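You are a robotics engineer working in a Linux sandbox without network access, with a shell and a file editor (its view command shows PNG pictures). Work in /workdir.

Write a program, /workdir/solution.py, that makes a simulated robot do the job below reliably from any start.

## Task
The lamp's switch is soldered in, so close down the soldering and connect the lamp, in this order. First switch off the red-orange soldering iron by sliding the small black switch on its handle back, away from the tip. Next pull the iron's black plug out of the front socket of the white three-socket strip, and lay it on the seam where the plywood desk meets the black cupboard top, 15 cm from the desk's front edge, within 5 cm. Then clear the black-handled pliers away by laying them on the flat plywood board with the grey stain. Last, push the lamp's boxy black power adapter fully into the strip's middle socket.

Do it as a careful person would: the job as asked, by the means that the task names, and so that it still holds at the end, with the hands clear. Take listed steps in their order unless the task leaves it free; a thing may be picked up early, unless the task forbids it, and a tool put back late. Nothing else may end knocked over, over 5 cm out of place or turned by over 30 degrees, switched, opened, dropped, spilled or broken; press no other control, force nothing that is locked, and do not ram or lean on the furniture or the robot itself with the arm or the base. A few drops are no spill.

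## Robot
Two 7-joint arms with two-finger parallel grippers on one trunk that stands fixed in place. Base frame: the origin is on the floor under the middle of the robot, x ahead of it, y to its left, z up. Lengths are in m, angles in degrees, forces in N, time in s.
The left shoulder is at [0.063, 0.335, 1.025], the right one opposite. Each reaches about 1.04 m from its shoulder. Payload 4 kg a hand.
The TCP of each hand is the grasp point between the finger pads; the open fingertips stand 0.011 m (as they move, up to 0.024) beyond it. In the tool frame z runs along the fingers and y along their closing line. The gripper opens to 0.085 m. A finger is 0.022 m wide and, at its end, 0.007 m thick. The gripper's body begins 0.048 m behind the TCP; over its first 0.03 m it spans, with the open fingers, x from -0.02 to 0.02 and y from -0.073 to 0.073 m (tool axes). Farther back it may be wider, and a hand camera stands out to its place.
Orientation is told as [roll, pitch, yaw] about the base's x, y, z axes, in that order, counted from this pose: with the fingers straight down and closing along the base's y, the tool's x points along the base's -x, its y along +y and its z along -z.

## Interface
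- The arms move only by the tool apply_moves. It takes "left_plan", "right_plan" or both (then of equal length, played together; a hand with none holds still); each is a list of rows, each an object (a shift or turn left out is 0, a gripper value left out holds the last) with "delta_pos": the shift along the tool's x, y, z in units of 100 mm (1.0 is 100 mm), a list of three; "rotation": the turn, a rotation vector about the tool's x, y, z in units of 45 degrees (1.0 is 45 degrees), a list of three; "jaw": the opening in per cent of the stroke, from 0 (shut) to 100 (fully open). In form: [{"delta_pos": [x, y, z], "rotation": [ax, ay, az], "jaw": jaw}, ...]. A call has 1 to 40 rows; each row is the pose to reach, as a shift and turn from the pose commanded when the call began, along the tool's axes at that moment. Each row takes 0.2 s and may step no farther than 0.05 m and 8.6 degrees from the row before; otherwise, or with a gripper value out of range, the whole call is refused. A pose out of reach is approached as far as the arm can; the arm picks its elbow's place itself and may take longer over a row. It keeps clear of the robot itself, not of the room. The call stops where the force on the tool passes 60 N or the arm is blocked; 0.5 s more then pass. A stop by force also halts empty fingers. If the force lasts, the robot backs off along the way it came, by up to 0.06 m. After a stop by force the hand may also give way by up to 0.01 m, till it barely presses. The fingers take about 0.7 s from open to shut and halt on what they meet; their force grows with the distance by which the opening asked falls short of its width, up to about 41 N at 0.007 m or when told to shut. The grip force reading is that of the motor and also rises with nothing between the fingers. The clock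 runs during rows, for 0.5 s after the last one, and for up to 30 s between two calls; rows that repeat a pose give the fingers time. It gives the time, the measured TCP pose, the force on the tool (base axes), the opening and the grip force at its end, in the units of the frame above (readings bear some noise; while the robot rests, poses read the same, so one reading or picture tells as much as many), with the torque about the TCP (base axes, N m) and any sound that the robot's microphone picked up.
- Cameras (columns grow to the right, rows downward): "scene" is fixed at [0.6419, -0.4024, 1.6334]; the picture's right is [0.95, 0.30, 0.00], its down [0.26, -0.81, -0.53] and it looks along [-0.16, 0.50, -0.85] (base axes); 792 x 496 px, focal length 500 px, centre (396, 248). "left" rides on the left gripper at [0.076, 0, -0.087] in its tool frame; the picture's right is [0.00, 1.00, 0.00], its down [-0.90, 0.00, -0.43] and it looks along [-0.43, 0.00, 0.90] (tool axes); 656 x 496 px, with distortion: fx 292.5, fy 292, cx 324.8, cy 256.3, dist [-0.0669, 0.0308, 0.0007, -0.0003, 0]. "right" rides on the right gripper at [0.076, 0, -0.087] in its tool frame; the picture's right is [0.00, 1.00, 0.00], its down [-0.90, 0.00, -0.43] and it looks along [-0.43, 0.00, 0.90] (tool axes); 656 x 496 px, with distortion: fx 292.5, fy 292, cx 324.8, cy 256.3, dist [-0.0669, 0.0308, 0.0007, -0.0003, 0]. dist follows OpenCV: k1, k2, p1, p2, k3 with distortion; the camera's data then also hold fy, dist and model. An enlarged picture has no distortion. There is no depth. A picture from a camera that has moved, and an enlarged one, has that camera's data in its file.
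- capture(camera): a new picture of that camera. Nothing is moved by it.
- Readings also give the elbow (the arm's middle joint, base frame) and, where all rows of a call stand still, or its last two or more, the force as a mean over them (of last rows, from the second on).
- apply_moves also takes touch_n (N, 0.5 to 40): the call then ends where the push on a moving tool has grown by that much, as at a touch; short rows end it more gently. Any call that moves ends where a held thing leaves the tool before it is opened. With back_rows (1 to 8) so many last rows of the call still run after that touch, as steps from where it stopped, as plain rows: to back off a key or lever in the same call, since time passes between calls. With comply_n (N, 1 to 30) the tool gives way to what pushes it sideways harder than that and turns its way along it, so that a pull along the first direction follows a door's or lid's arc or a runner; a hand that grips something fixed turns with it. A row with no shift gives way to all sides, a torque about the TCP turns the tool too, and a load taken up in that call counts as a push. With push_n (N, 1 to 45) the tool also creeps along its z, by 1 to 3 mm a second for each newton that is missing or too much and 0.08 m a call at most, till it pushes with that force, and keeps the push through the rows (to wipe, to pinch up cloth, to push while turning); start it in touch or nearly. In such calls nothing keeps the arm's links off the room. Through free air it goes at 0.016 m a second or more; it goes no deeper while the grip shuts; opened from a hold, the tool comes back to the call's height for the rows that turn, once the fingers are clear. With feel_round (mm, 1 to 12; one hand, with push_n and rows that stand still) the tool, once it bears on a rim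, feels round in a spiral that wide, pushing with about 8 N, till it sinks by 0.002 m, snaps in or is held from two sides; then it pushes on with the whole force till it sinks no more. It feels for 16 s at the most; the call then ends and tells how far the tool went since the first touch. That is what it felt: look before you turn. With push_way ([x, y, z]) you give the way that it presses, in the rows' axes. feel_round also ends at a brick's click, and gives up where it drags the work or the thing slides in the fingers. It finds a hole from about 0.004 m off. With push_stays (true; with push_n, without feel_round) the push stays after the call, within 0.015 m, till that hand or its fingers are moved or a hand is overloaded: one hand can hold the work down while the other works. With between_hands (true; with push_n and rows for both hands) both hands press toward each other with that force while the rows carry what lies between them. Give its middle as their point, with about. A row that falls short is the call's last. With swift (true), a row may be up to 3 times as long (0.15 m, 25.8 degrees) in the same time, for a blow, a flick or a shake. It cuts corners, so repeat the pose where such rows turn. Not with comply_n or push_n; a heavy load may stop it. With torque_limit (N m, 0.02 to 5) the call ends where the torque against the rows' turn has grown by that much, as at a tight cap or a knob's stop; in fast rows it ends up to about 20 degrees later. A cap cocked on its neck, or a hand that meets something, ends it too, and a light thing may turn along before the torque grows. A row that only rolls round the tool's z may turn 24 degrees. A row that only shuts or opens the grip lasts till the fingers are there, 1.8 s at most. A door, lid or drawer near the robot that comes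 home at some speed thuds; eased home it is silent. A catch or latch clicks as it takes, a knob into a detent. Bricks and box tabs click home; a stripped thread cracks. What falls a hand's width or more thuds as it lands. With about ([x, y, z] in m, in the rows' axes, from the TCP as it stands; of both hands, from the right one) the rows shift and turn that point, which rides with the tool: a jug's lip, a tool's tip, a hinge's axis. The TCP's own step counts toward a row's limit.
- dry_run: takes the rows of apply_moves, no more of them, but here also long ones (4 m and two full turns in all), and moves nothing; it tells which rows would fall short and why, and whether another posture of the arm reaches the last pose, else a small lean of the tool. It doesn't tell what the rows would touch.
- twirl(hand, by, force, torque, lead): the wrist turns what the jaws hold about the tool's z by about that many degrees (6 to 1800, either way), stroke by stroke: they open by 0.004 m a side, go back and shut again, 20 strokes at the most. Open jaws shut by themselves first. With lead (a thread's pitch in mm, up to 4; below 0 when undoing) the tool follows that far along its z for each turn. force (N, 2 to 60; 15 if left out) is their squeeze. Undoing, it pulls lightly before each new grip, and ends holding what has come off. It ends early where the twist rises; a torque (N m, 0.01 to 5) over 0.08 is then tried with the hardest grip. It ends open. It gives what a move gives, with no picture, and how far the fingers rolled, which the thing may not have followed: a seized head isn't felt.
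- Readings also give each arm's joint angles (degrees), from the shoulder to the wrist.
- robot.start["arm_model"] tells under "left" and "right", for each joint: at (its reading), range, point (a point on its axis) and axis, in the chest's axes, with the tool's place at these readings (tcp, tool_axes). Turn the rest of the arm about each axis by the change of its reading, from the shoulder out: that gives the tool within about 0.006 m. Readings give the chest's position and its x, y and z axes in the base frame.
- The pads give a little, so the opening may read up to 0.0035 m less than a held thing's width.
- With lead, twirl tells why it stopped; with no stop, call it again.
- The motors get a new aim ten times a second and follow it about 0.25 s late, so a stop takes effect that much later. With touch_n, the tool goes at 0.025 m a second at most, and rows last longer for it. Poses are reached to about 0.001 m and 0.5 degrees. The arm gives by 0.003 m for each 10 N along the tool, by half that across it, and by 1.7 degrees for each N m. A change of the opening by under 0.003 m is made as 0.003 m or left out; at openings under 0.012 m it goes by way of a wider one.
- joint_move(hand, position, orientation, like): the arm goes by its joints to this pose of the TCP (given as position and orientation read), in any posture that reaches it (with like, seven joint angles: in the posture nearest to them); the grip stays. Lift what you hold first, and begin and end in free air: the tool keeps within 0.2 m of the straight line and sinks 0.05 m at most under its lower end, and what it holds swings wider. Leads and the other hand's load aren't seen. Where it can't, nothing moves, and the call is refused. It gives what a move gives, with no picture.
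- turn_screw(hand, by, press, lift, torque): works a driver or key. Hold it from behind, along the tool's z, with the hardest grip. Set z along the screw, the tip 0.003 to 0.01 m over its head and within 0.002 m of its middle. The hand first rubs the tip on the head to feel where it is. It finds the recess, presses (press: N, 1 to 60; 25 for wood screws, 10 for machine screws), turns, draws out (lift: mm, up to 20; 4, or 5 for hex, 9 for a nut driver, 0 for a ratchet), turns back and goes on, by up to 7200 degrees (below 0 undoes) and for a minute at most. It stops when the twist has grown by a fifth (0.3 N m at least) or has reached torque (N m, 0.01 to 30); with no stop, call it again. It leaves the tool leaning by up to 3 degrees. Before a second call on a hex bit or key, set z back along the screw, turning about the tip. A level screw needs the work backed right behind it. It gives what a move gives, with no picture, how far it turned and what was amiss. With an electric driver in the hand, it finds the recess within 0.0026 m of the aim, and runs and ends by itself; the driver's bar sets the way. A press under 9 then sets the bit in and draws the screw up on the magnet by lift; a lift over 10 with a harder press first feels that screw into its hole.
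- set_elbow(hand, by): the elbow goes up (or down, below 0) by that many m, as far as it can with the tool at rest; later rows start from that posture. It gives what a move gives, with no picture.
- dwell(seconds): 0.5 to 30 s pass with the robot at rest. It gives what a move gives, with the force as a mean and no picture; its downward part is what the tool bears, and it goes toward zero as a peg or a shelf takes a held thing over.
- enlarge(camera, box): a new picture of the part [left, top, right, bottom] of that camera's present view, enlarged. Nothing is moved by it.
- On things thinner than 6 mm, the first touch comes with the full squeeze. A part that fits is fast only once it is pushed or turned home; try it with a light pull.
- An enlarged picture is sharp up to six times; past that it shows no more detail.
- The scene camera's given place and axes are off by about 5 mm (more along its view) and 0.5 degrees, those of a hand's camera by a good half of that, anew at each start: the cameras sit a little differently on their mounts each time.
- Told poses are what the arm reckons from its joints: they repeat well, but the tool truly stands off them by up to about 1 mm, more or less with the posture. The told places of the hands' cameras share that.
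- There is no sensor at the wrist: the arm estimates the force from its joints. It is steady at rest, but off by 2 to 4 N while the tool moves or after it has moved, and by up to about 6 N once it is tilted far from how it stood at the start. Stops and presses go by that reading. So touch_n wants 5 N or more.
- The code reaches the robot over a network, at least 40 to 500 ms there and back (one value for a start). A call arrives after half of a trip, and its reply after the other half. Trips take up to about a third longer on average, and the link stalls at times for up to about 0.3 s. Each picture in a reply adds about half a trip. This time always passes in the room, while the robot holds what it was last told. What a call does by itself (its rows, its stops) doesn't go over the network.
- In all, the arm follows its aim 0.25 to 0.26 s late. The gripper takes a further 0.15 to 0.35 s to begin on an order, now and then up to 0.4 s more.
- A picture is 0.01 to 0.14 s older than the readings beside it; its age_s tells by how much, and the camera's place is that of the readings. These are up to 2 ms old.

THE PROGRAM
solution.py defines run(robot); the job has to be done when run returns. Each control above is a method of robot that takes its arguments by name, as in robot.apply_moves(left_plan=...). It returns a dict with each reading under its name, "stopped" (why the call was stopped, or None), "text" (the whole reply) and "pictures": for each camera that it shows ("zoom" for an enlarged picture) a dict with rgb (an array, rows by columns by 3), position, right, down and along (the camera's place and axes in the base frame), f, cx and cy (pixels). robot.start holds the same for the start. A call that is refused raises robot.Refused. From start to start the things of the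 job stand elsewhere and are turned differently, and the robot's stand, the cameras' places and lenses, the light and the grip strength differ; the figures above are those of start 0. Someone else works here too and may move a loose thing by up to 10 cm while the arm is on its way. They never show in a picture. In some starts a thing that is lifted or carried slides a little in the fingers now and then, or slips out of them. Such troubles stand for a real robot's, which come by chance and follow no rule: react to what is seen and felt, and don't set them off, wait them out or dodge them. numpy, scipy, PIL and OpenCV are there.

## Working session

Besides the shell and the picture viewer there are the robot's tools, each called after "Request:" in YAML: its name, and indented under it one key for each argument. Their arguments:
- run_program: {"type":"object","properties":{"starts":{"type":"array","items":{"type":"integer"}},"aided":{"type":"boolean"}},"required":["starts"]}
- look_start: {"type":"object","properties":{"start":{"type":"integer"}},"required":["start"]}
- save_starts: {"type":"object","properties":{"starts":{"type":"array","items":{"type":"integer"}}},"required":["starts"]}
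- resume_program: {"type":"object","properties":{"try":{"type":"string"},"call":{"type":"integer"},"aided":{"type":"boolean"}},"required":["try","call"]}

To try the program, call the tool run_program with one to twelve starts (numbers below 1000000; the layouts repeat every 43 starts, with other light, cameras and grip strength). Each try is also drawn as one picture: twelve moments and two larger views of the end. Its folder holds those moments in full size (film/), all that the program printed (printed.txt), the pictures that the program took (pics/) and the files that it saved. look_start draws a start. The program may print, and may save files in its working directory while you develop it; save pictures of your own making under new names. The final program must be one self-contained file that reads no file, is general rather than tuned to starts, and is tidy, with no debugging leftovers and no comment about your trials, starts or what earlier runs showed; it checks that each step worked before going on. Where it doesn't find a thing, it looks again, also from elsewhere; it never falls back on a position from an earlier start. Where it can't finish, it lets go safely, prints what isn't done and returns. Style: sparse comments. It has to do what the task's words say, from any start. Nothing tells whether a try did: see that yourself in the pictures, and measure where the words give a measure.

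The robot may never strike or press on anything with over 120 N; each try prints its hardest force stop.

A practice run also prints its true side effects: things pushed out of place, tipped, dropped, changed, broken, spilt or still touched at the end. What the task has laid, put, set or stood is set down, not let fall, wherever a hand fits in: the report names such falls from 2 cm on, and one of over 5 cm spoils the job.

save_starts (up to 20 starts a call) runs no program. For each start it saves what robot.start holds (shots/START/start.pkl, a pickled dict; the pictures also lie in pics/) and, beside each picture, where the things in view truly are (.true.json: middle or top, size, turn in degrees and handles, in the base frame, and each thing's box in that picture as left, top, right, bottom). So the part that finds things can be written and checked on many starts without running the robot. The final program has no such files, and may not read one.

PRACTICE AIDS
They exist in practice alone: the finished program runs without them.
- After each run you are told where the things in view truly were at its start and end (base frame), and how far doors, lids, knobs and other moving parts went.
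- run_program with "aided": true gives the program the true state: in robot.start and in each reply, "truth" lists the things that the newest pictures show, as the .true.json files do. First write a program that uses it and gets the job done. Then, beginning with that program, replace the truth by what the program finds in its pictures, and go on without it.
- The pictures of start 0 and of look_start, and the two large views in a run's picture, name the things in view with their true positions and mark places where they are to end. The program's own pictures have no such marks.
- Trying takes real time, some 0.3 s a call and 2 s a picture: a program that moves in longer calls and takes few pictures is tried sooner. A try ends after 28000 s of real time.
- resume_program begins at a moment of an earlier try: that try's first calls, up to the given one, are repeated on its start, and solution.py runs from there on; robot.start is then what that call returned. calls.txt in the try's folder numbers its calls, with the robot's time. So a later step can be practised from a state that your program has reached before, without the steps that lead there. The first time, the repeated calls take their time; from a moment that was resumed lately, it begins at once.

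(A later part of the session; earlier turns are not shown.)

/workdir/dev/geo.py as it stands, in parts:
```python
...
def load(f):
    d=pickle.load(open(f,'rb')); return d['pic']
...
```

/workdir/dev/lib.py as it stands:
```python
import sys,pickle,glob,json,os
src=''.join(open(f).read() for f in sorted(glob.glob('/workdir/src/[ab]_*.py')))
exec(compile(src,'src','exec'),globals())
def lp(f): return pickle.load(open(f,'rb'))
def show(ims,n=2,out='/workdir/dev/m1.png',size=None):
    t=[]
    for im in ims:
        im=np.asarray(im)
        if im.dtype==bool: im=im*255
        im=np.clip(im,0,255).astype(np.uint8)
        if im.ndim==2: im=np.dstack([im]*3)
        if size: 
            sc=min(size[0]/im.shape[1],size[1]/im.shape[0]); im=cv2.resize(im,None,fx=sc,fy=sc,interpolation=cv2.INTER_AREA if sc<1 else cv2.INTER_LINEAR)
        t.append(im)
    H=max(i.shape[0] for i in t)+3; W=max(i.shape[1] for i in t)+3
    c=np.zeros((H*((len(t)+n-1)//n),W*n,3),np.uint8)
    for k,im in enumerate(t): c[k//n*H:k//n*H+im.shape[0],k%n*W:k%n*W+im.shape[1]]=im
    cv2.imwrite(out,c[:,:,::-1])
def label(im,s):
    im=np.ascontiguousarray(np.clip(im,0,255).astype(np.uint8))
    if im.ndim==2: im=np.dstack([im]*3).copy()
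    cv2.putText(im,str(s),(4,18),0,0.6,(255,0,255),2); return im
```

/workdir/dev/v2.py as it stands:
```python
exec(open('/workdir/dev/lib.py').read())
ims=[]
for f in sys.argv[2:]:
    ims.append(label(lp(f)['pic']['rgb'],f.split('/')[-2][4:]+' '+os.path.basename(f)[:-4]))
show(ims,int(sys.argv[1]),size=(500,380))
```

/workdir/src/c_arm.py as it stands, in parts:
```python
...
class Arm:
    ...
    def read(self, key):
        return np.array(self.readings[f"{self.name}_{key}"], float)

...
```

```bash
cd /workdir && sed -n '68,90p' runs/025_start103/log.txt | cut -c1-260; echo; sed -n '72,84p' runs/025_start104/log.txt | cut -c1-260; echo; sed -n '84,125p' runs/025_start110/log.txt | cut -c1-260
```

```text
    apply_moves left [0.6487, 0.3053, 0.8644] [0.4, 35.0, -137.4] F [-2.9, -0.3, 1.5] w 0.07 j [55, 56, 67, 100, -45, 32, -20] el [0.27, 0.05, 1.25] 
    apply_moves left [0.6486, 0.3057, 0.8044] [0.3, 35.0, -137.5] F [-1.0, 0.3, 2.8] w 0.07 j [53, 61, 61, 102, -52, 25, -17] el [0.29, 0.04, 1.22] 
    apply_moves left [0.6491, 0.3047, 0.8051] [0.3, 35.1, -137.5] F [-0.8, -1.3, 4.2] w 0.0537 j [53, 61, 61, 101, -52, 25, -17] el [0.29, 0.04, 1.22] 
    apply_moves left [0.6491, 0.3047, 0.8051] [0.4, 35.1, -137.5] F [0.3, -1.3, -3.0] w 0.0537 j [53, 61, 61, 101, -52, 25, -17] el [0.29, 0.04, 1.22] 
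    apply_moves left [0.6492, 0.3048, 0.8052] [0.4, 34.8, -137.5] F [0.0, -2.2, -12.5] w 0.0537 j [52, 61, 61, 101, -52, 25, -17] el [0.29, 0.04, 1.22] 
    apply_moves left [0.6494, 0.3049, 0.8086] [0.3, 34.6, -137.6] F [-0.8, -1.8, -13.6] w 0.0537 j [53, 61, 62, 101, -51, 26, -18] el [0.29, 0.04, 1.23] 
    apply_moves left [0.6502, 0.3058, 0.8204] [0.6, 35.0, -137.1] F [-6.1, -1.0, -0.9] w 0.0537 j [53, 60, 63, 101, -50, 27, -18] el [0.29, 0.04, 1.23] heard: pop
    apply_moves left [0.6501, 0.3056, 0.8208] [0.6, 35.3, -137.0] F [-4.5, -0.7, -0.1] w 0.0537 j [53, 60, 63, 101, -51, 27, -18] el [0.29, 0.04, 1.23] 
    apply_moves left [0.6522, 0.3057, 0.8231] [1.0, 35.6, -137.0] F [0.2, -0.1, 5.3] w 0.0537 j [53, 60, 63, 101, -51, 26, -18] el [0.29, 0.04, 1.23] stopped in row 2 (left hand): TOUCH; the commanded pose now lies on the row's line, as far along as the tool g
    PIC v014_unplug_left []
    apply_moves left [0.6481, 0.3036, 0.8185] [0.3, 35.1, -137.3] F [-0.1, 0.9, 1.2] w 0.0663 j [54, 60, 63, 101, -50, 27, -18] el [0.29, 0.04, 1.23] 
    apply_moves left [0.6369, 0.2942, 0.8439] [0.3, 35.0, -137.3] F [-3.8, -0.5, 2.9] w 0.0663 j [57, 58, 66, 102, -48, 30, -20] el [0.26, 0.03, 1.24] 
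    apply_moves left [0.6372, 0.2946, 0.844] [0.3, 35.0, -137.3] F [-3.3, -0.3, 2.2] w 0.0663 j [57, 58, 66, 102, -48, 30, -20] el [0.26, 0.03, 1.24] 
MISSED the left hand didn't get to its place
    apply_moves right [0.4952, -0.3004, 1.1296] [0.1, 12.1, 179.7] F [0.0, 0.4, 0.4] w 0.0847 j [0, 8, -6, 84, 2, 76, -6] el [0.12, -0.34, 1.44] 
    apply_moves right [0.4953, -0.3004, 1.1292] [0.1, 12.0, 179.7] F [0.0, 0.3, 0.4] w 0.0847 j [0, 8, -6, 84, 2, 76, -6] el [0.12, -0.34, 1.44] 
    apply_moves right [0.5001, -0.2999, 1.0998] [0.1, 12.0, -179.9] F [-0.3, -2.2, 0.2] w 0.0847 j [0, 9, -6, 88, 2, 71, -6] el [0.13, -0.34, 1.44] 
    apply_moves left [0.6286, 0.2867, 0.8703] [0.3, 35.0, -137.3] F [-2.2, -1.3, 0.2] w 0.0663 j [60, 56, 70, 102, -45, 33, -22] el [0.25, 0.03, 1.25] 
    apply_moves left [0.6287, 0.2869, 0.971] [0.3, 35.0, -137.4] F [-1.4, 0.5, -0.3] w 0.0663 j [63, 50, 80, 96, -37, 46, -24] el [0.22, 0.04, 1.29] 
    set_elbow left [0.6287, 0.2869, 0.9707] [0.3, 35.1, -137.3] F [-1.6, -0.9, -0.3] w 0.0663 j [56, 38, 59, 96, -8, 39, -48] el [0.21, 0.11, 1.35] 
    apply_moves left [0.4991, 0.2994, 1.0991] [-0.2, 12.1, -180.0] F [-2.2, -1.8, 1.7] w 0.0853 j [42, 10, 45, 90, -8, 71, 4] el [0.12, 0.28, 1.44] 
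    set_elbow left [0.4997, 0.2996, 1.0994] [-0.2, 12.0, -179.9] F [-1.0, -0.8, 0.2] w 0.0853 j [64, 22, 86, 90, -26, 77, 22] el [0.14, 0.19, 1.41] 
    apply_moves left [0.5941, 0.3095, 0.9536] [-0.1, 8.1, -180.0] F [-0.6, -0.6, 2.3] w 0.0853 j [40, 42, 68, 87, -44, 70, 32] el [0.29, 0.15, 1.33] 

    apply_moves left [0.6001, 0.3551, 0.809] [-0.2, 34.8, -138.3] F [-2.3, -0.8, -19.1] w 0.0537 j [48, 53, 56, 113, -62, 15, 1] el [0.29, 0.08, 1.27] 
    apply_moves left [0.6014, 0.3559, 0.8211] [0.1, 35.4, -138.1] F [-5.7, -0.2, -4.8] w 0.0537 j [49, 53, 58, 113, -60, 16, 0] el [0.29, 0.08, 1.28] heard: pop
    apply_moves left [0.6013, 0.3552, 0.8214] [0.3, 35.6, -138.0] F [-3.8, 0.4, -4.1] w 0.0537 j [50, 53, 58, 114, -61, 15, 0] el [0.28, 0.08, 1.28] 
    apply_moves left [0.6032, 0.357, 0.8238] [0.5, 36.1, -137.8] F [-4.9, -0.6, -0.7] w 0.0537 j [50, 52, 58, 114, -61, 15, 0] el [0.28, 0.08, 1.28] stopped in row 2 (left hand): TOUCH; the commanded pose now lies on the row's line, as far along as the tool go
    PIC v014_unplug_left []
    apply_moves left [0.6036, 0.357, 0.8239] [0.6, 36.2, -137.7] F [0.6, 0.6, -1.2] w 0.0663 j [49, 52, 57, 114, -61, 14, 0] el [0.28, 0.08, 1.28] 
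    apply_moves left [0.5901, 0.3463, 0.8442] [0.5, 35.7, -137.8] F [0.5, -0.5, -1.9] w 0.0663 j [54, 51, 63, 115, -57, 19, -3] el [0.26, 0.07, 1.28] 
    apply_moves left [0.5902, 0.3465, 0.844] [0.4, 35.7, -137.8] F [0.6, -0.4, -1.8] w 0.0663 j [54, 51, 63, 115, -57, 19, -3] el [0.26, 0.07, 1.28] 
MISSED the left hand didn't get to its place
    apply_moves right [0.4958, -0.2996, 1.1298] [0.1, 12.2, 180.0] F [0.8, -0.4, -2.1] w 0.0852 j [0, 8, -6, 84, 2, 76, -6] el [0.12, -0.34, 1.44] 
    apply_moves right [0.4959, -0.2997, 1.1295] [0.1, 12.1, 179.9] F [0.7, -0.5, -2.2] w 0.0852 j [0, 8, -6, 84, 2, 76, -6] el [0.12, -0.34, 1.44] 
    apply_moves right [0.5002, -0.3006, 1.1001] [0.1, 12.1, 179.9] F [0.0, -0.5, -0.1] w 0.0852 j [0, 9, -6, 88, 2, 71, -6] el [0.12, -0.34, 1.44] 
    apply_moves left [0.5812, 0.3391, 0.8708] [0.5, 35.7, -137.8] F [0.8, 0.2, -2.7] w 0.0663 j [59, 50, 69, 115, -53, 23, -6] el [0.24, 0.06, 1.29] 

    apply_moves left [0.6045, 0.3613, 0.8118] [-0.2, 0.1, -89.7] F [1.4, 0.0, 1.1] w 0.0359 j [23, 54, 49, 84, -43, 62, -55] el [0.38, 0.2, 1.27] 
    apply_moves left [0.6044, 0.3615, 0.8124] [-0.2, 0.1, -89.7] F [2.4, 0.0, -5.0] w 0.0359 j [23, 54, 49, 84, -43, 62, -55] el [0.38, 0.2, 1.27] 
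    apply_moves left [0.6047, 0.3612, 0.8173] [-0.1, 0.1, -89.7] F [-0.4, -0.7, -0.6] w 0.0359 j [23, 53, 50, 84, -43, 63, -55] el [0.38, 0.2, 1.27] heard: pop
    apply_moves left [0.6043, 0.3608, 0.8207] [-0.2, 0.1, -89.7] F [1.0, 0.6, -0.9] w 0.0359 j [24, 53, 51, 84, -44, 64, -55] el [0.37, 0.2, 1.27] 
    apply_moves left [0.6045, 0.3608, 0.8239] [-0.1, 0.1, -89.7] F [0.1, -0.1, -1.0] w 0.0359 j [24, 53, 51, 84, -44, 64, -55] el [0.37, 0.2, 1.27] 
    apply_moves left [0.6041, 0.3609, 0.8335] [-0.2, 0.1, -89.7] F [-0.3, -0.6, -0.6] w 0.0359 j [24, 52, 52, 84, -43, 65, -55] el [0.37, 0.2, 1.28] 
    apply_moves left [0.6042, 0.3609, 0.8336] [-0.2, 0.0, -89.7] F [0.0, -0.5, -0.5] w 0.0359 j [24, 52, 52, 84, -43, 65, -55] el [0.37, 0.2, 1.28] 
    apply_moves left [0.5484, 0.2873, 0.8337] [-0.4, 0.2, -89.7] F [0.0, 0.8, -0.3] w 0.0243 j [36, 47, 53, 96, -42, 60, -60] el [0.32, 0.15, 1.31] stopped in row 7 (left hand): the held thing left the tool; the commanded pose is now the measured one
MISSED it slipped out of the fingers
    apply_moves right [0.4953, -0.2996, 1.1294] [-0.1, 11.8, 179.6] F [0.1, -0.2, -0.5] w 0.0851 j [0, 8, -6, 83, 2, 77, -6] el [0.12, -0.34, 1.44] 
    apply_moves right [0.4953, -0.2996, 1.1291] [-0.1, 11.8, 179.6] F [0.1, -0.2, -0.6] w 0.0851 j [0, 8, -6, 83, 2, 77, -6] el [0.12, -0.34, 1.44] 
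    apply_moves right [0.5001, -0.3, 1.1] [-0.1, 11.8, -179.9] F [-0.3, 2.6, 1.1] w 0.0851 j [0, 9, -6, 88, 2, 71, -5] el [0.13, -0.34, 1.44] 
    apply_moves left [0.548, 0.2872, 0.8643] [-0.5, 0.1, -89.7] F [1.0, -0.9, -1.3] w 0.0 j [37, 45, 54, 94, -39, 63, -62] el [0.31, 0.16, 1.32] 
    apply_moves left [0.5484, 0.2872, 0.964] [-0.5, 0.1, -89.7] F [0.0, -0.1, 0.6] w 0.0 j [39, 38, 59, 85, -33, 76, -67] el [0.27, 0.17, 1.35] 
    apply_moves left [0.4996, 0.2994, 1.0999] [-0.3, 12.2, 179.8] F [1.4, 0.2, 1.5] w 0.0851 j [42, 10, 46, 90, -8, 71, 4] el [0.12, 0.28, 1.44] 
    set_elbow left [0.4999, 0.2992, 1.0998] [-0.3, 12.2, 179.9] F [0.9, -0.7, 0.2] w 0.0851 j [65, 22, 87, 90, -27, 77, 23] el [0.14, 0.19, 1.41] 
    apply_moves left [0.5171, 0.3232, 0.955] [-0.3, 8.3, 179.8] F [1.3, 0.1, 0.3] w 0.0851 j [48, 34, 73, 102, -40, 63, 37] el [0.23, 0.16, 1.37] 
    PIC v016_unplug_leftz []
    apply_moves left [0.4163, 0.3235, 0.9546] [-0.1, 8.1, 179.8] F [0.6, 0.2, -0.7] w 0.0851 j [67, 22, 87, 119, -31, 55, 35] el [0.14, 0.18, 1.41] 
    PIC v017_unplug_leftz []
    apply_moves left [0.4808, 0.3287, 0.8343] [0.0, 0.1, -137.9] F [-0.4, -1.1, 0.2] w 0.0604 j [43, 49, 70, 110, -54, 62, 9] el [0.3, 0.12, 1.29] 
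    PIC v018_unplug_left []
    apply_moves left [0.4807, 0.3284, 0.7841] [0.0, 0.2, -137.9] F [1.5, 0.4, 0.0] w 0.0604 j [40, 54, 65, 112, -61, 57, 13] el [0.33, 0.11, 1.27] 
    apply_moves left [0.4807, 0.3283, 0.7845] [-0.1, 0.2, -137.9] F [1.4, 0.5, 0.3] w 0.03 j [40, 54, 65, 112, -60, 57, 13] el [0.33, 0.11, 1.27] 
    apply_moves left [0.4807, 0.3283, 0.7879] [0.0, 0.2, -137.9] F [-0.8, -0.6, -0.6] w 0.03 j [40, 54, 66, 112, -60, 58, 13] el [0.33, 0.11, 1.27] 
    apply_moves left [0.4807, 0.3282, 0.7906] [0.0, 0.2, -137.9] F [0.5, -1.6, -1.7] w 0.03 j [41, 53, 66, 112, -60, 58, 13] el [0.32, 0.12, 1.27] 
    apply_moves left [0.4806, 0.3277, 0.7935] [0.0, 0.2, -137.9] F [0.2, -1.4, -0.9] w 0.03 j [41, 54, 67, 112, -60, 59, 13] el [0.32, 0.11, 1.27] 
    apply_moves left [0.48, 0.3271, 0.797] [0.0, 0.2, -137.9] F [0.1, -0.7, -0.4] w 0.03 j [42, 53, 67, 112, -59, 59, 12] el [0.32, 0.11, 1.27] 
    apply_moves left [0.4807, 0.3288, 0.8062] [0.0, 0.2, -138.0] F [0.4, -0.5, -1.5] w 0.03 j [42, 52, 68, 112, -58, 60, 12] el [0.32, 0.11, 1.28] 
    apply_moves left [0.5209, 0.2947, 0.8135] [-4.9, 2.0, -88.9] F [-37.6, -0.1, 20.5] w 0.03 j [44, 62, 75, 97, -58, 76, -47] el [0.34, 0.07, 1.21] 
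    apply_moves left [0.5209, 0.2946, 0.8136] [-4.8, 1.9, -88.8] F [-37.7, 0.2, 20.4] w 0.03 j [44, 62, 75, 97, -58, 76, -47] el [0.34, 0.07, 1.21] 
MISSED the left hand didn't get to its place
    apply_moves right [0.4965, -0.3008, 1.1301] [-0.1, 11.9, -179.9] F [-0.1, -0.5, 1.4] w 0.0851 j [0, 9, -6, 83, 2, 77, -5] el [0.12, -0.34, 1.44] 
    apply_moves right [0.4962, -0.2996, 1.1298] [-0.1, 11.9, -179.9] F [0.2, 0.1, 0.5] w 0.0851 j [0, 8, -6, 83, 2, 77, -5] el [0.12, -0.34, 1.44] 
    apply_moves right [0.5001, -0.3005, 1.0993] [-0.1, 11.8, -179.9] F [-0.3, -0.4, 1.3] w 0.0851 j [0, 9, -6, 88, 2, 71, -5] el [0.13, -0.34, 1.44] 
    apply_moves left [0.5495, 0.2866, 0.8276] [0.3, -0.1, -89.8] F [0.5, -0.4, 0.8] w 0.03 j [44, 60, 76, 97, -61, 74, -46] el [0.33, 0.08, 1.23] 
    apply_moves left [0.4808, 0.3284, 0.8343] [0.2, 0.2, -137.8] F [1.6, -0.4, -1.4] w 0.03 j [43, 49, 70, 111, -54, 62, 9] el [0.3, 0.12, 1.3] 
    apply_moves left [0.4807, 0.3281, 0.7846] [0.1, 0.1, -137.8] F [0.2, -0.7, 0.9] w 0.03 j [40, 54, 65, 113, -61, 57, 13] el [0.33, 0.11, 1.27] stopped in row 14 (left hand): TOUCH; the commanded pose now lies on the row's line, as far along as the tool got
    apply_moves left [0.4807, 0.3281, 0.7845] [0.1, 0.1, -137.8] F [0.2, -0.8, 0.3] w 0.046 j [40, 54, 65, 113, -61, 57, 13] el [0.33, 0.11, 1.27] 
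    apply_moves left [0.4805, 0.3283, 0.815] [0.1, 0.2, -137.8] F [-0.5, -0.7, -0.5] w 0.046 j [42, 51, 68, 112, -56, 60, 10] el [0.31, 0.12, 1.29] 
    apply_moves left [0.4803, 0.3279, 0.9149] [0.1, 0.2, -137.8] F [0.0, 0.3, -0.2] w 0.046 j [47, 43, 78, 105, -45, 71, 2] el [0.26, 0.12, 1.33] 
    apply_moves left [0.5008, 0.3003, 1.0994] [0.2, 11.9, 179.8] F [0.2, -0.2, 0.8] w 0.0847 j [63, 22, 84, 90, -26, 77, 22] el [0.14, 0.19, 1.41] 
```

```bash
cd /workdir && ls runs/025_start110/*unplug*.pkl runs/025_start108/*unplug*.pkl| xargs -n1 basename | tr '\n' ' '; python3 dev/v2.py 4 runs/025_start110/v0{14,15,16,17,18,19,20}*.pkl runs/025_start108/*unplug*.pkl; sed -n '/== unplug/,/== clear/p' runs/025_start108/log.txt | cut -c1-150 | tail -42
```

```text
v013_unplug_leftz.pkl v014_unplug_left.pkl v015_unplug_left.pkl v016_unplug_left.pkl v017_unplug_leftz.pkl v018_unplug_leftz.pkl v013_unplug_leftz.pkl v014_unplug_left.pkl v015_unplug_left.pkl v016_unplug_leftz.pkl v017_unplug_leftz.pkl v018_unplug_left.pkl v019_unplug_leftz.pkl v020_unplug_leftz.pkl     apply_moves left [0.6478, 0.3559, 0.8654] [-0.3, 35.0, -138.3] F [0.2, 0.9, 0.8] w 0.0701 j [50, 55, 66, 102, -51, 29, -9] el [0.29, 0.07, 1.26] 
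    apply_moves left [0.6466, 0.3565, 0.8042] [-0.3, 35.0, -138.3] F [1.1, 2.2, 0.6] w 0.0701 j [46, 58, 58, 104, -58, 21, -5] el [0.32, 0.08, 1.24] 
    apply_moves left [0.6481, 0.3541, 0.8057] [0.2, 34.9, -138.1] F [0.9, -0.5, 1.0] w 0.0535 j [46, 58, 58, 104, -58, 21, -5] el [0.32, 0.08, 1.24] 
    apply_moves left [0.6481, 0.3541, 0.8057] [0.2, 34.9, -138.1] F [2.6, -0.4, -3.9] w 0.0535 j [46, 58, 58, 104, -58, 21, -5] el [0.32, 0.08, 1.24] 
    apply_moves left [0.6481, 0.3542, 0.8057] [0.2, 34.9, -138.1] F [4.8, 0.5, -9.7] w 0.0535 j [46, 58, 58, 104, -58, 21, -5] el [0.32, 0.08, 1.24] 
    apply_moves left [0.6483, 0.3541, 0.8058] [0.0, 34.7, -138.2] F [5.7, 1.5, -14.7] w 0.0535 j [46, 58, 58, 104, -57, 21, -5] el [0.32, 0.08, 1.24] 
    apply_moves left [0.6485, 0.3542, 0.8059] [-0.3, 34.4, -138.6] F [5.7, 0.2, -19.0] w 0.0535 j [46, 58, 58, 104, -57, 22, -5] el [0.32, 0.08, 1.24]
    apply_moves left [0.6481, 0.3543, 0.8083] [-0.4, 34.1, -138.6] F [3.4, -0.3, -18.6] w 0.0535 j [46, 58, 59, 104, -56, 23, -6] el [0.32, 0.08, 1.24
    apply_moves left [0.6497, 0.3554, 0.8215] [-0.2, 34.5, -138.4] F [-2.0, -1.3, -2.0] w 0.0535 j [47, 57, 60, 103, -55, 24, -6] el [0.31, 0.07, 1.25
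    apply_moves left [0.6496, 0.3553, 0.8232] [-0.1, 35.0, -138.3] F [0.6, 0.9, -1.6] w 0.0535 j [47, 57, 61, 104, -55, 23, -6] el [0.31, 0.07, 1.25] 
    apply_moves left [0.6495, 0.3549, 0.8182] [0.1, 35.0, -138.2] F [-0.1, -0.2, 2.4] w 0.0535 j [47, 58, 60, 104, -56, 22, -6] el [0.31, 0.08, 1.25] 
    PIC v014_unplug_left []
    apply_moves left [0.6487, 0.3556, 0.8163] [-0.5, 35.1, -138.5] F [-0.1, 1.0, -0.3] w 0.0665 j [47, 58, 60, 104, -56, 22, -6] el [0.31, 0.07, 1.24]
    apply_moves left [0.6387, 0.3456, 0.8422] [-0.4, 35.1, -138.5] F [0.7, 2.8, -2.5] w 0.0665 j [51, 56, 65, 105, -54, 26, -8] el [0.29, 0.06, 1.25] 
    apply_moves left [0.6388, 0.3462, 0.9119] [-0.4, 35.0, -138.5] F [0.5, 3.3, -0.9] w 0.0665 j [54, 52, 73, 102, -46, 35, -12] el [0.26, 0.06, 1.28]
    apply_moves left [0.6388, 0.3461, 0.912] [-0.5, 35.1, -138.5] F [0.3, 3.5, -0.8] w 0.0665 j [54, 52, 73, 102, -46, 35, -12] el [0.26, 0.06, 1.28] 
    set_elbow left [0.6389, 0.3462, 0.9121] [-0.4, 35.0, -138.5] F [0.0, 0.4, -0.5] w 0.0665 j [48, 43, 57, 101, -20, 28, -34] el [0.26, 0.12, 1.33] 
    apply_moves left [0.6541, 0.3621, 0.863] [-0.2, 0.0, -90.1] F [-1.2, 0.1, -0.1] w 0.0605 j [19, 54, 49, 69, -40, 74, -62] el [0.39, 0.22, 1.27] 
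    apply_moves left [0.6541, 0.3619, 0.8633] [-0.2, 0.0, -90.2] F [-1.0, 0.2, -0.2] w 0.0605 j [19, 54, 49, 69, -40, 74, -62] el [0.39, 0.22, 1.27] 
    PIC v015_unplug_left []
    apply_moves left [0.6541, 0.3616, 0.8131] [-0.2, 0.0, -90.2] F [2.8, 0.8, 3.4] w 0.0605 j [19, 58, 48, 72, -43, 68, -60] el [0.4, 0.22, 1.24] 
    apply_moves left [0.6543, 0.3616, 0.8134] [0.1, 0.0, -90.2] F [6.2, 0.8, 1.8] w 0.0365 j [19, 58, 48, 72, -43, 68, -59] el [0.4, 0.22, 1.25] 
    apply_moves left [0.6539, 0.3617, 0.8158] [-0.1, 0.0, -90.2] F [2.6, 0.5, -0.4] w 0.0365 j [19, 58, 48, 72, -43, 68, -60] el [0.4, 0.22, 1.25] 
    apply_moves left [0.6527, 0.3617, 0.8188] [-0.1, 0.0, -90.2] F [1.8, 0.6, 0.0] w 0.0365 j [19, 57, 48, 72, -42, 69, -60] el [0.4, 0.22, 1.25] 
    apply_moves left [0.6523, 0.3618, 0.8217] [-0.1, 0.0, -90.2] F [0.5, -0.1, -1.6] w 0.0365 j [19, 57, 48, 72, -42, 69, -60] el [0.4, 0.22, 1.25] 
    apply_moves left [0.6511, 0.3611, 0.8246] [-0.1, 0.0, -90.2] F [0.5, 0.8, -1.3] w 0.0365 j [20, 57, 48, 72, -42, 69, -60] el [0.4, 0.22, 1.25] 
    apply_moves left [0.6537, 0.3616, 0.8351] [-0.1, 0.0, -90.2] F [1.2, 1.2, -1.3] w 0.0365 j [19, 56, 49, 71, -42, 70, -60] el [0.4, 0.22, 1.25] 
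    apply_moves left [0.6537, 0.3617, 0.8349] [-0.1, 0.0, -90.2] F [1.0, 1.4, -1.3] w 0.0365 j [19, 56, 49, 71, -42, 70, -60] el [0.4, 0.22, 1.25] 
    apply_moves left [0.5932, 0.2876, 0.835] [-0.1, 0.0, -90.2] F [4.5, 1.3, -0.5] w 0.0365 j [32, 51, 50, 86, -42, 64, -62] el [0.34, 0.16, 1.29] 
    apply_moves left [0.5934, 0.2876, 0.8353] [-0.1, 0.0, -90.2] F [4.6, 1.3, -0.4] w 0.0365 j [32, 51, 50, 86, -42, 64, -62] el [0.34, 0.16, 1.29] 
    PIC v016_unplug_left []
    apply_moves left [0.5951, 0.2872, 0.8159] [-0.1, 0.0, -90.2] F [-1.6, 0.8, -1.9] w 0.036 j [31, 52, 49, 86, -43, 62, -62] el [0.35, 0.16, 1.28] st
    apply_moves left [0.5952, 0.2872, 0.816] [-0.1, 0.0, -90.2] F [-1.5, 0.7, -1.5] w 0.048 j [31, 52, 49, 86, -43, 62, -62] el [0.35, 0.16, 1.28] 
    apply_moves left [0.5951, 0.2878, 0.8464] [-0.1, 0.0, -90.2] F [0.9, -1.0, -0.1] w 0.048 j [32, 50, 50, 85, -40, 65, -63] el [0.34, 0.17, 1.29] 
    apply_moves left [0.595, 0.2878, 0.846] [-0.1, 0.0, -90.2] F [0.8, -1.1, 0.0] w 0.048 j [32, 50, 50, 85, -40, 65, -63] el [0.34, 0.17, 1.29] 
    apply_moves left [0.5955, 0.2876, 0.9169] [-0.1, 0.0, -90.2] F [1.6, 0.1, 0.4] w 0.048 j [32, 45, 53, 80, -36, 73, -67] el [0.32, 0.18, 1.32] 
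    apply_moves left [0.5368, 0.2873, 0.9561] [0.1, 7.9, -179.9] F [3.2, 0.6, 0.7] w 0.0847 j [31, 25, 36, 97, -18, 56, 11] el [0.22, 0.24, 1.41] 
    PIC v017_unplug_leftz []
    set_elbow left [0.5369, 0.2872, 0.9558] [0.1, 7.8, -179.8] F [1.2, 0.4, 0.2] w 0.0847 j [46, 33, 64, 98, -35, 62, 26] el [0.23, 0.17, 1.38] 
    apply_moves left [0.5123, 0.2884, 0.956] [0.1, 7.9, -179.8] F [0.6, 1.3, 0.1] w 0.0847 j [49, 30, 65, 102, -33, 60, 26] el [0.2, 0.17, 1.39] 
    PIC v018_unplug_leftz []
== clear_pliers
```

View /workdir/dev/m1.png

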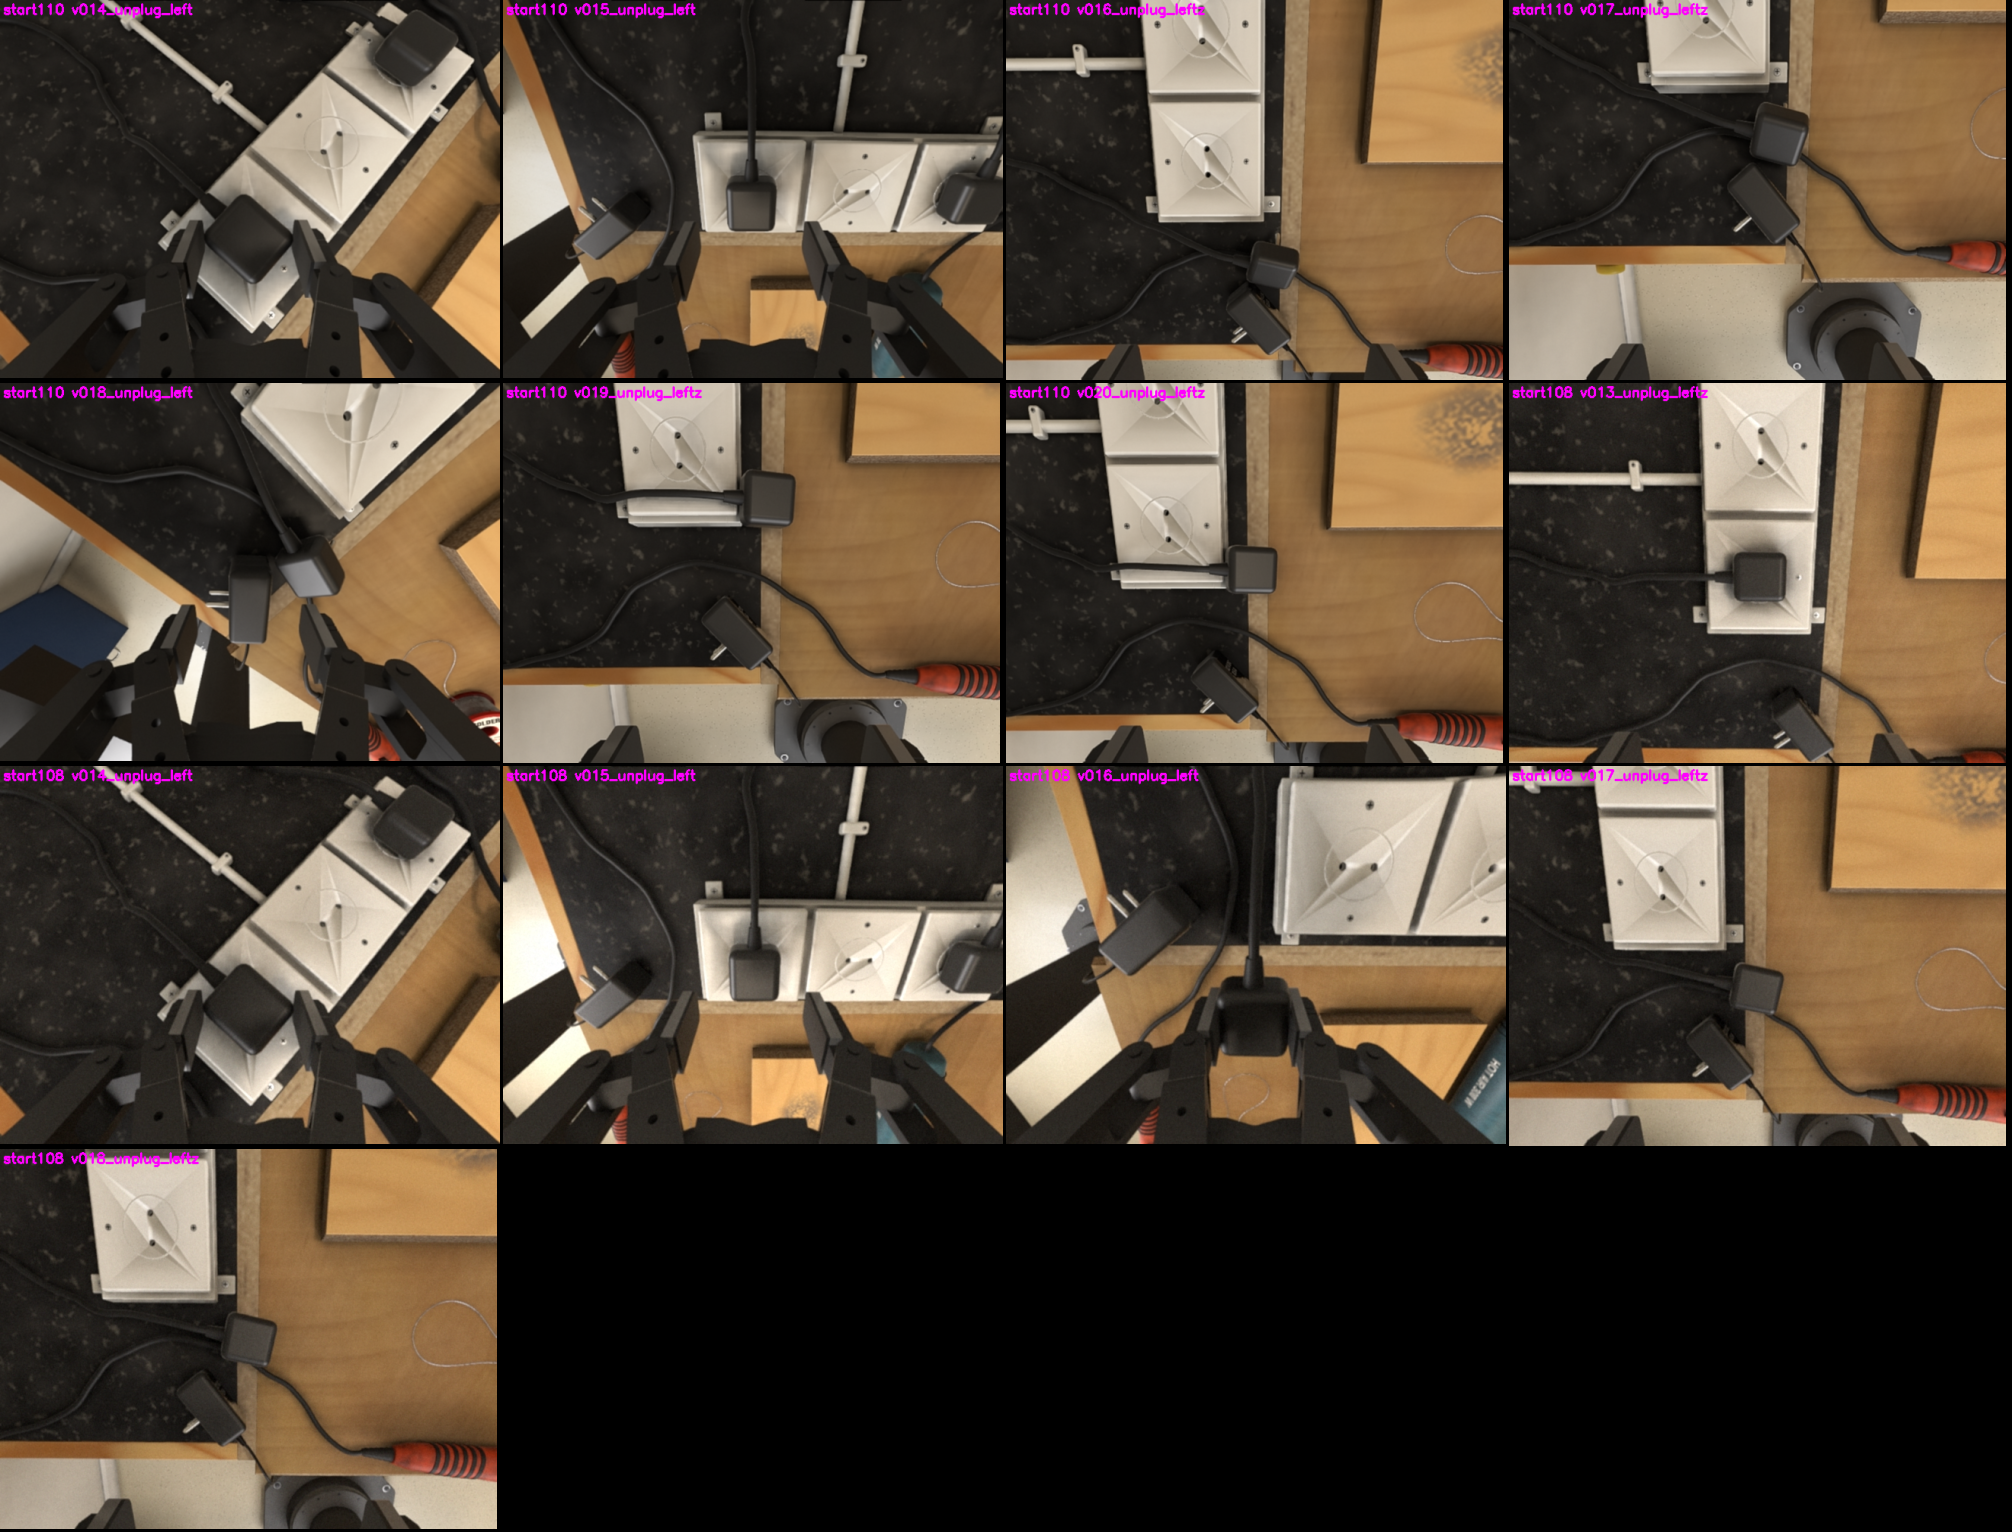

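```bash
cd /workdir && cat > dev/rel.py <<'EOF'
import sys,re,ast
def P(l): 
    m=re.findall(r'\[[^\]]*\]',l); return ast.literal_eval(m[0]),ast.literal_eval(m[2]),float(l.split(' w ')[1].split()[0])
for d in sys.argv[1:]:
    L=[l for l in open(d+'/log.txt').read().split('\n')]; step=''; out=[]; prev=None; g=None
    for i,l in enumerate(L):
        if l.startswith('=='): step=l[3:]; prev=None
        if 'apply_moves' in l and step in('unplug','clear_pliers'):
            p,F,w=P(l)
            if prev and prev[2]-w>0.008 and w>0.01 and abs(prev[0][2]-p[2])<0.004: g=p[2]
            if prev and w-prev[2]>0.008 and abs(prev[0][2]-p[2])<0.006 and g: out.append(f'{step[:3]} grip {g:.4f} rel {prev[0][2]:.4f} d={1000*(prev[0][2]-g):.1f} Fz={prev[1][2]} {"T" if prev[3] else "-"}'); g=None
            prev=(p,F,w,'TOUCH' in l)
    print(d[5:],' | '.join(out))
EOF
python3 dev/rel.py runs/023* runs/025*
```

```text
023_start12 unp grip 0.8053 rel 0.8233 d=18.0 Fz=2.2 T | unp grip 0.8098 rel 0.7840 d=-25.8 Fz=1.0 T | cle grip 0.7765 rel 0.7943 d=17.8 Fz=-0.4 T
023_start13 unp grip 0.8061 rel 0.8245 d=18.4 Fz=-0.6 T | unp grip 0.8121 rel 0.7821 d=-30.0 Fz=0.0 T | cle grip 0.7762 rel 0.7944 d=18.2 Fz=1.4 T
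023_start3 unp grip 0.8056 rel 0.8187 d=13.1 Fz=4.3 - | unp grip 0.8137 rel 0.7884 d=-25.3 Fz=-0.9 T | cle grip 0.7764 rel 0.7942 d=17.8 Fz=-0.5 T
023_start30 unp grip 0.8061 rel 0.8184 d=12.3 Fz=3.3 - | unp grip 0.8143 rel 0.7897 d=-24.6 Fz=1.4 T | cle grip 0.7770 rel 0.7946 d=17.6 Fz=-0.3 T
025_start100 unp grip 0.8046 rel 0.8225 d=17.9 Fz=3.3 T | unp grip 0.8088 rel 0.7792 d=-29.6 Fz=1.5 T | cle grip 0.7761 rel 0.7935 d=17.4 Fz=0.2 T
025_start101 unp grip 0.8060 rel 0.8191 d=13.1 Fz=3.7 - | unp grip 0.8139 rel 0.7888 d=-25.1 Fz=0.3 T | cle grip 0.7767 rel 0.7944 d=17.7 Fz=0.0 T
025_start102 unp grip 0.8041 rel 0.8163 d=12.2 Fz=2.4 - | unp grip 0.8116 rel 0.7873 d=-24.3 Fz=-1.0 T | cle grip 0.7764 rel 0.7943 d=17.9 Fz=2.4 T
025_start103 unp grip 0.8051 rel 0.8231 d=18.0 Fz=5.3 T | unp grip 0.8117 rel 0.7867 d=-25.0 Fz=3.1 T | cle grip 0.7769 rel 0.7945 d=17.6 Fz=-0.4 T
025_start104 unp grip 0.8057 rel 0.8238 d=18.1 Fz=-0.7 T | unp grip 0.8128 rel 0.7888 d=-24.0 Fz=0.8 - | cle grip 0.7767 rel 0.7942 d=17.5 Fz=1.6 T
025_start105 unp grip 0.8047 rel 0.8176 d=12.9 Fz=4.7 - | unp grip 0.8131 rel 0.7900 d=-23.1 Fz=2.2 T | cle grip 0.7767 rel 0.7949 d=18.2 Fz=1.1 T
025_start106 unp grip 0.8077 rel 0.8210 d=13.3 Fz=3.0 - | unp grip 0.8157 rel 0.7905 d=-25.2 Fz=1.4 T | cle grip 0.7764 rel 0.7941 d=17.7 Fz=2.4 T
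025_start107 unp grip 0.8064 rel 0.8186 d=12.2 Fz=3.6 - | unp grip 0.8144 rel 0.7896 d=-24.8 Fz=0.5 T | cle grip 0.7760 rel 0.7937 d=17.7 Fz=0.7 T
025_start108 unp grip 0.8057 rel 0.8182 d=12.5 Fz=2.4 - | unp grip 0.8134 rel 0.8159 d=2.5 Fz=-1.9 T | cle grip 0.7765 rel 0.7956 d=19.1 Fz=1.8 T
025_start109 unp grip 0.8053 rel 0.8202 d=14.9 Fz=0.5 - | unp grip 0.8127 rel 0.7843 d=-28.4 Fz=0.7 T | cle grip 0.7766 rel 0.7945 d=17.9 Fz=2.4 T
025_start110 unp grip 0.8046 rel 0.8147 d=10.1 Fz=-6.4 - | unp grip 0.7845 rel 0.7846 d=0.1 Fz=0.9 T | cle grip 0.7769 rel 0.7948 d=17.9 Fz=1.1 T
025_start111 unp grip 0.8049 rel 0.8181 d=13.2 Fz=2.5 - | unp grip 0.8129 rel 0.7877 d=-25.2 Fz=-0.2 T | cle grip 0.7768 rel 0.7945 d=17.7 Fz=0.7 T
```

```bash
cd /workdir && python3 - <<'EOF'
import json,glob
f=glob.glob('shots/0/pics/*left*.true.json')[0]
d=json.load(open(f))
for o in (d if isinstance(d,list) else d.get('things',d)):
    if 'plug' in o['name'] or 'adapter' in o['name']: print(o)
EOF
grep -v "^==\|^MISSED\|^gap\|^touch\|^feel\|^NOTE" runs/025_start102/log.txt | grep -n "" | sed -n '78,96p' | cut -c1-130; sed -n '78,96p' runs/025_start102/calls.txt | tr '\n' ';'
```

```text
{'name': 'soldering iron plug', 'centre': [0.655, 0.36, 0.783], 'size': [0.036, 0.04, 0.042], 'yaw': 180.0, 'tilt': 0, 'foot_top_z': [0.762, 0.804], 'box': [274, 300, 319, 331]}
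{'name': 'lamp power adapter', 'centre': [0.516, 0.325, 0.77], 'size': [0.04, 0.062, 0.048], 'yaw': -58.0, 'tilt': 90, 'foot_top_z': [0.75, 0.79], 'box': [218, 172, 279, 237]}
78:    apply_moves left [0.6545, 0.3611, 0.8115] [0.0, 0.0, -89.6] F [-0.5, -0.4, 0.5] w 0.0605 j [19, 58, 47, 72, -42, 68, -61] e
79:    apply_moves left [0.6548, 0.3616, 0.8116] [-0.1, 0.0, -89.6] F [-2.1, -1.2, 0.4] w 0.0358 j [19, 58, 47, 72, -42, 68, -61] 
80:    apply_moves left [0.6548, 0.3618, 0.8149] [-0.1, 0.0, -89.5] F [-0.5, 0.2, -2.5] w 0.0358 j [19, 58, 47, 71, -42, 68, -61] 
81:    apply_moves left [0.655, 0.3617, 0.8176] [-0.1, 0.0, -89.5] F [-1.8, 0.2, -2.3] w 0.0358 j [19, 57, 47, 71, -42, 68, -61] e
82:    apply_moves left [0.6547, 0.3617, 0.8203] [-0.1, 0.0, -89.5] F [-1.6, -0.1, -2.3] w 0.0358 j [19, 57, 47, 71, -41, 69, -61]
83:    apply_moves left [0.6555, 0.3623, 0.8234] [-0.1, 0.0, -89.5] F [-1.3, -1.1, -2.7] w 0.0358 j [19, 57, 47, 71, -41, 69, -61]
84:    apply_moves left [0.6548, 0.361, 0.834] [-0.1, 0.0, -89.5] F [0.3, -0.5, -2.2] w 0.0358 j [19, 56, 47, 70, -41, 70, -62] el
85:    apply_moves left [0.5988, 0.288, 0.8334] [-0.1, 0.0, -89.6] F [0.2, -0.3, -1.4] w 0.0358 j [31, 51, 49, 85, -41, 64, -64] e
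86:    PIC v016_unplug_left []
87:    apply_moves left [0.6031, 0.2879, 0.7873] [-0.1, 0.0, -89.5] F [-0.3, -0.1, -1.0] w 0.0358 j [29, 55, 46, 85, -43, 59, -63]
88:    apply_moves left [0.6031, 0.2878, 0.7873] [-0.1, 0.0, -89.6] F [-0.2, -0.4, -1.5] w 0.0477 j [29, 55, 46, 85, -43, 59, -63]
89:    apply_moves left [0.6031, 0.2882, 0.8173] [-0.1, 0.0, -89.6] F [-0.9, -0.4, -1.8] w 0.0477 j [30, 52, 47, 84, -41, 62, -64]
90:    apply_moves left [0.6034, 0.2886, 0.8876] [0.1, 0.0, -89.6] F [-1.4, -0.5, -1.3] w 0.0477 j [31, 47, 50, 80, -36, 70, -67] 
91:    apply_moves left [0.542, 0.2882, 0.9541] [-0.1, 7.9, -179.7] F [0.0, -1.6, -0.7] w 0.0851 j [29, 25, 34, 96, -17, 55, 10] e
92:    PIC v017_unplug_leftz []
93:    set_elbow left [0.542, 0.2883, 0.954] [-0.1, 7.9, -179.6] F [-1.3, 0.2, 0.1] w 0.0851 j [46, 34, 65, 97, -36, 63, 27] el [0
94:    apply_moves left [0.4998, 0.3014, 1.1] [-0.1, 12.0, -179.8] F [-0.2, -1.1, -0.8] w 0.0851 j [61, 18, 77, 90, -20, 75, 17] e
95:    apply_moves right [0.6431, 0.1054, 0.9633] [-4.7, 14.6, 179.1] F [0.7, -0.6, -0.1] w 0.0851 j [37, 54, -7, 39, 12, 74, -43]
96:    PIC v018_clear_pliers_rightz []
78 135.7 s apply_moves;79 137.1 s apply_moves;80 138.1 s apply_moves;81 139.1 s apply_moves;82 140.0 s apply_moves;83 141.0 s apply_moves;84 142.2 s apply_moves;85 144.2 s apply_moves;86 144.2 s capture;87 148.5 s apply_moves;88 149.7 s apply_moves;89 151.1 s apply_moves;90 152.2 s apply_moves;91 155.4 s apply_moves;92 155.5 s enlarge;93 157.7 s set_elbow;94 159.5 s apply_moves;95 163.0 s apply_moves;96 163.1 s enlarge;
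```

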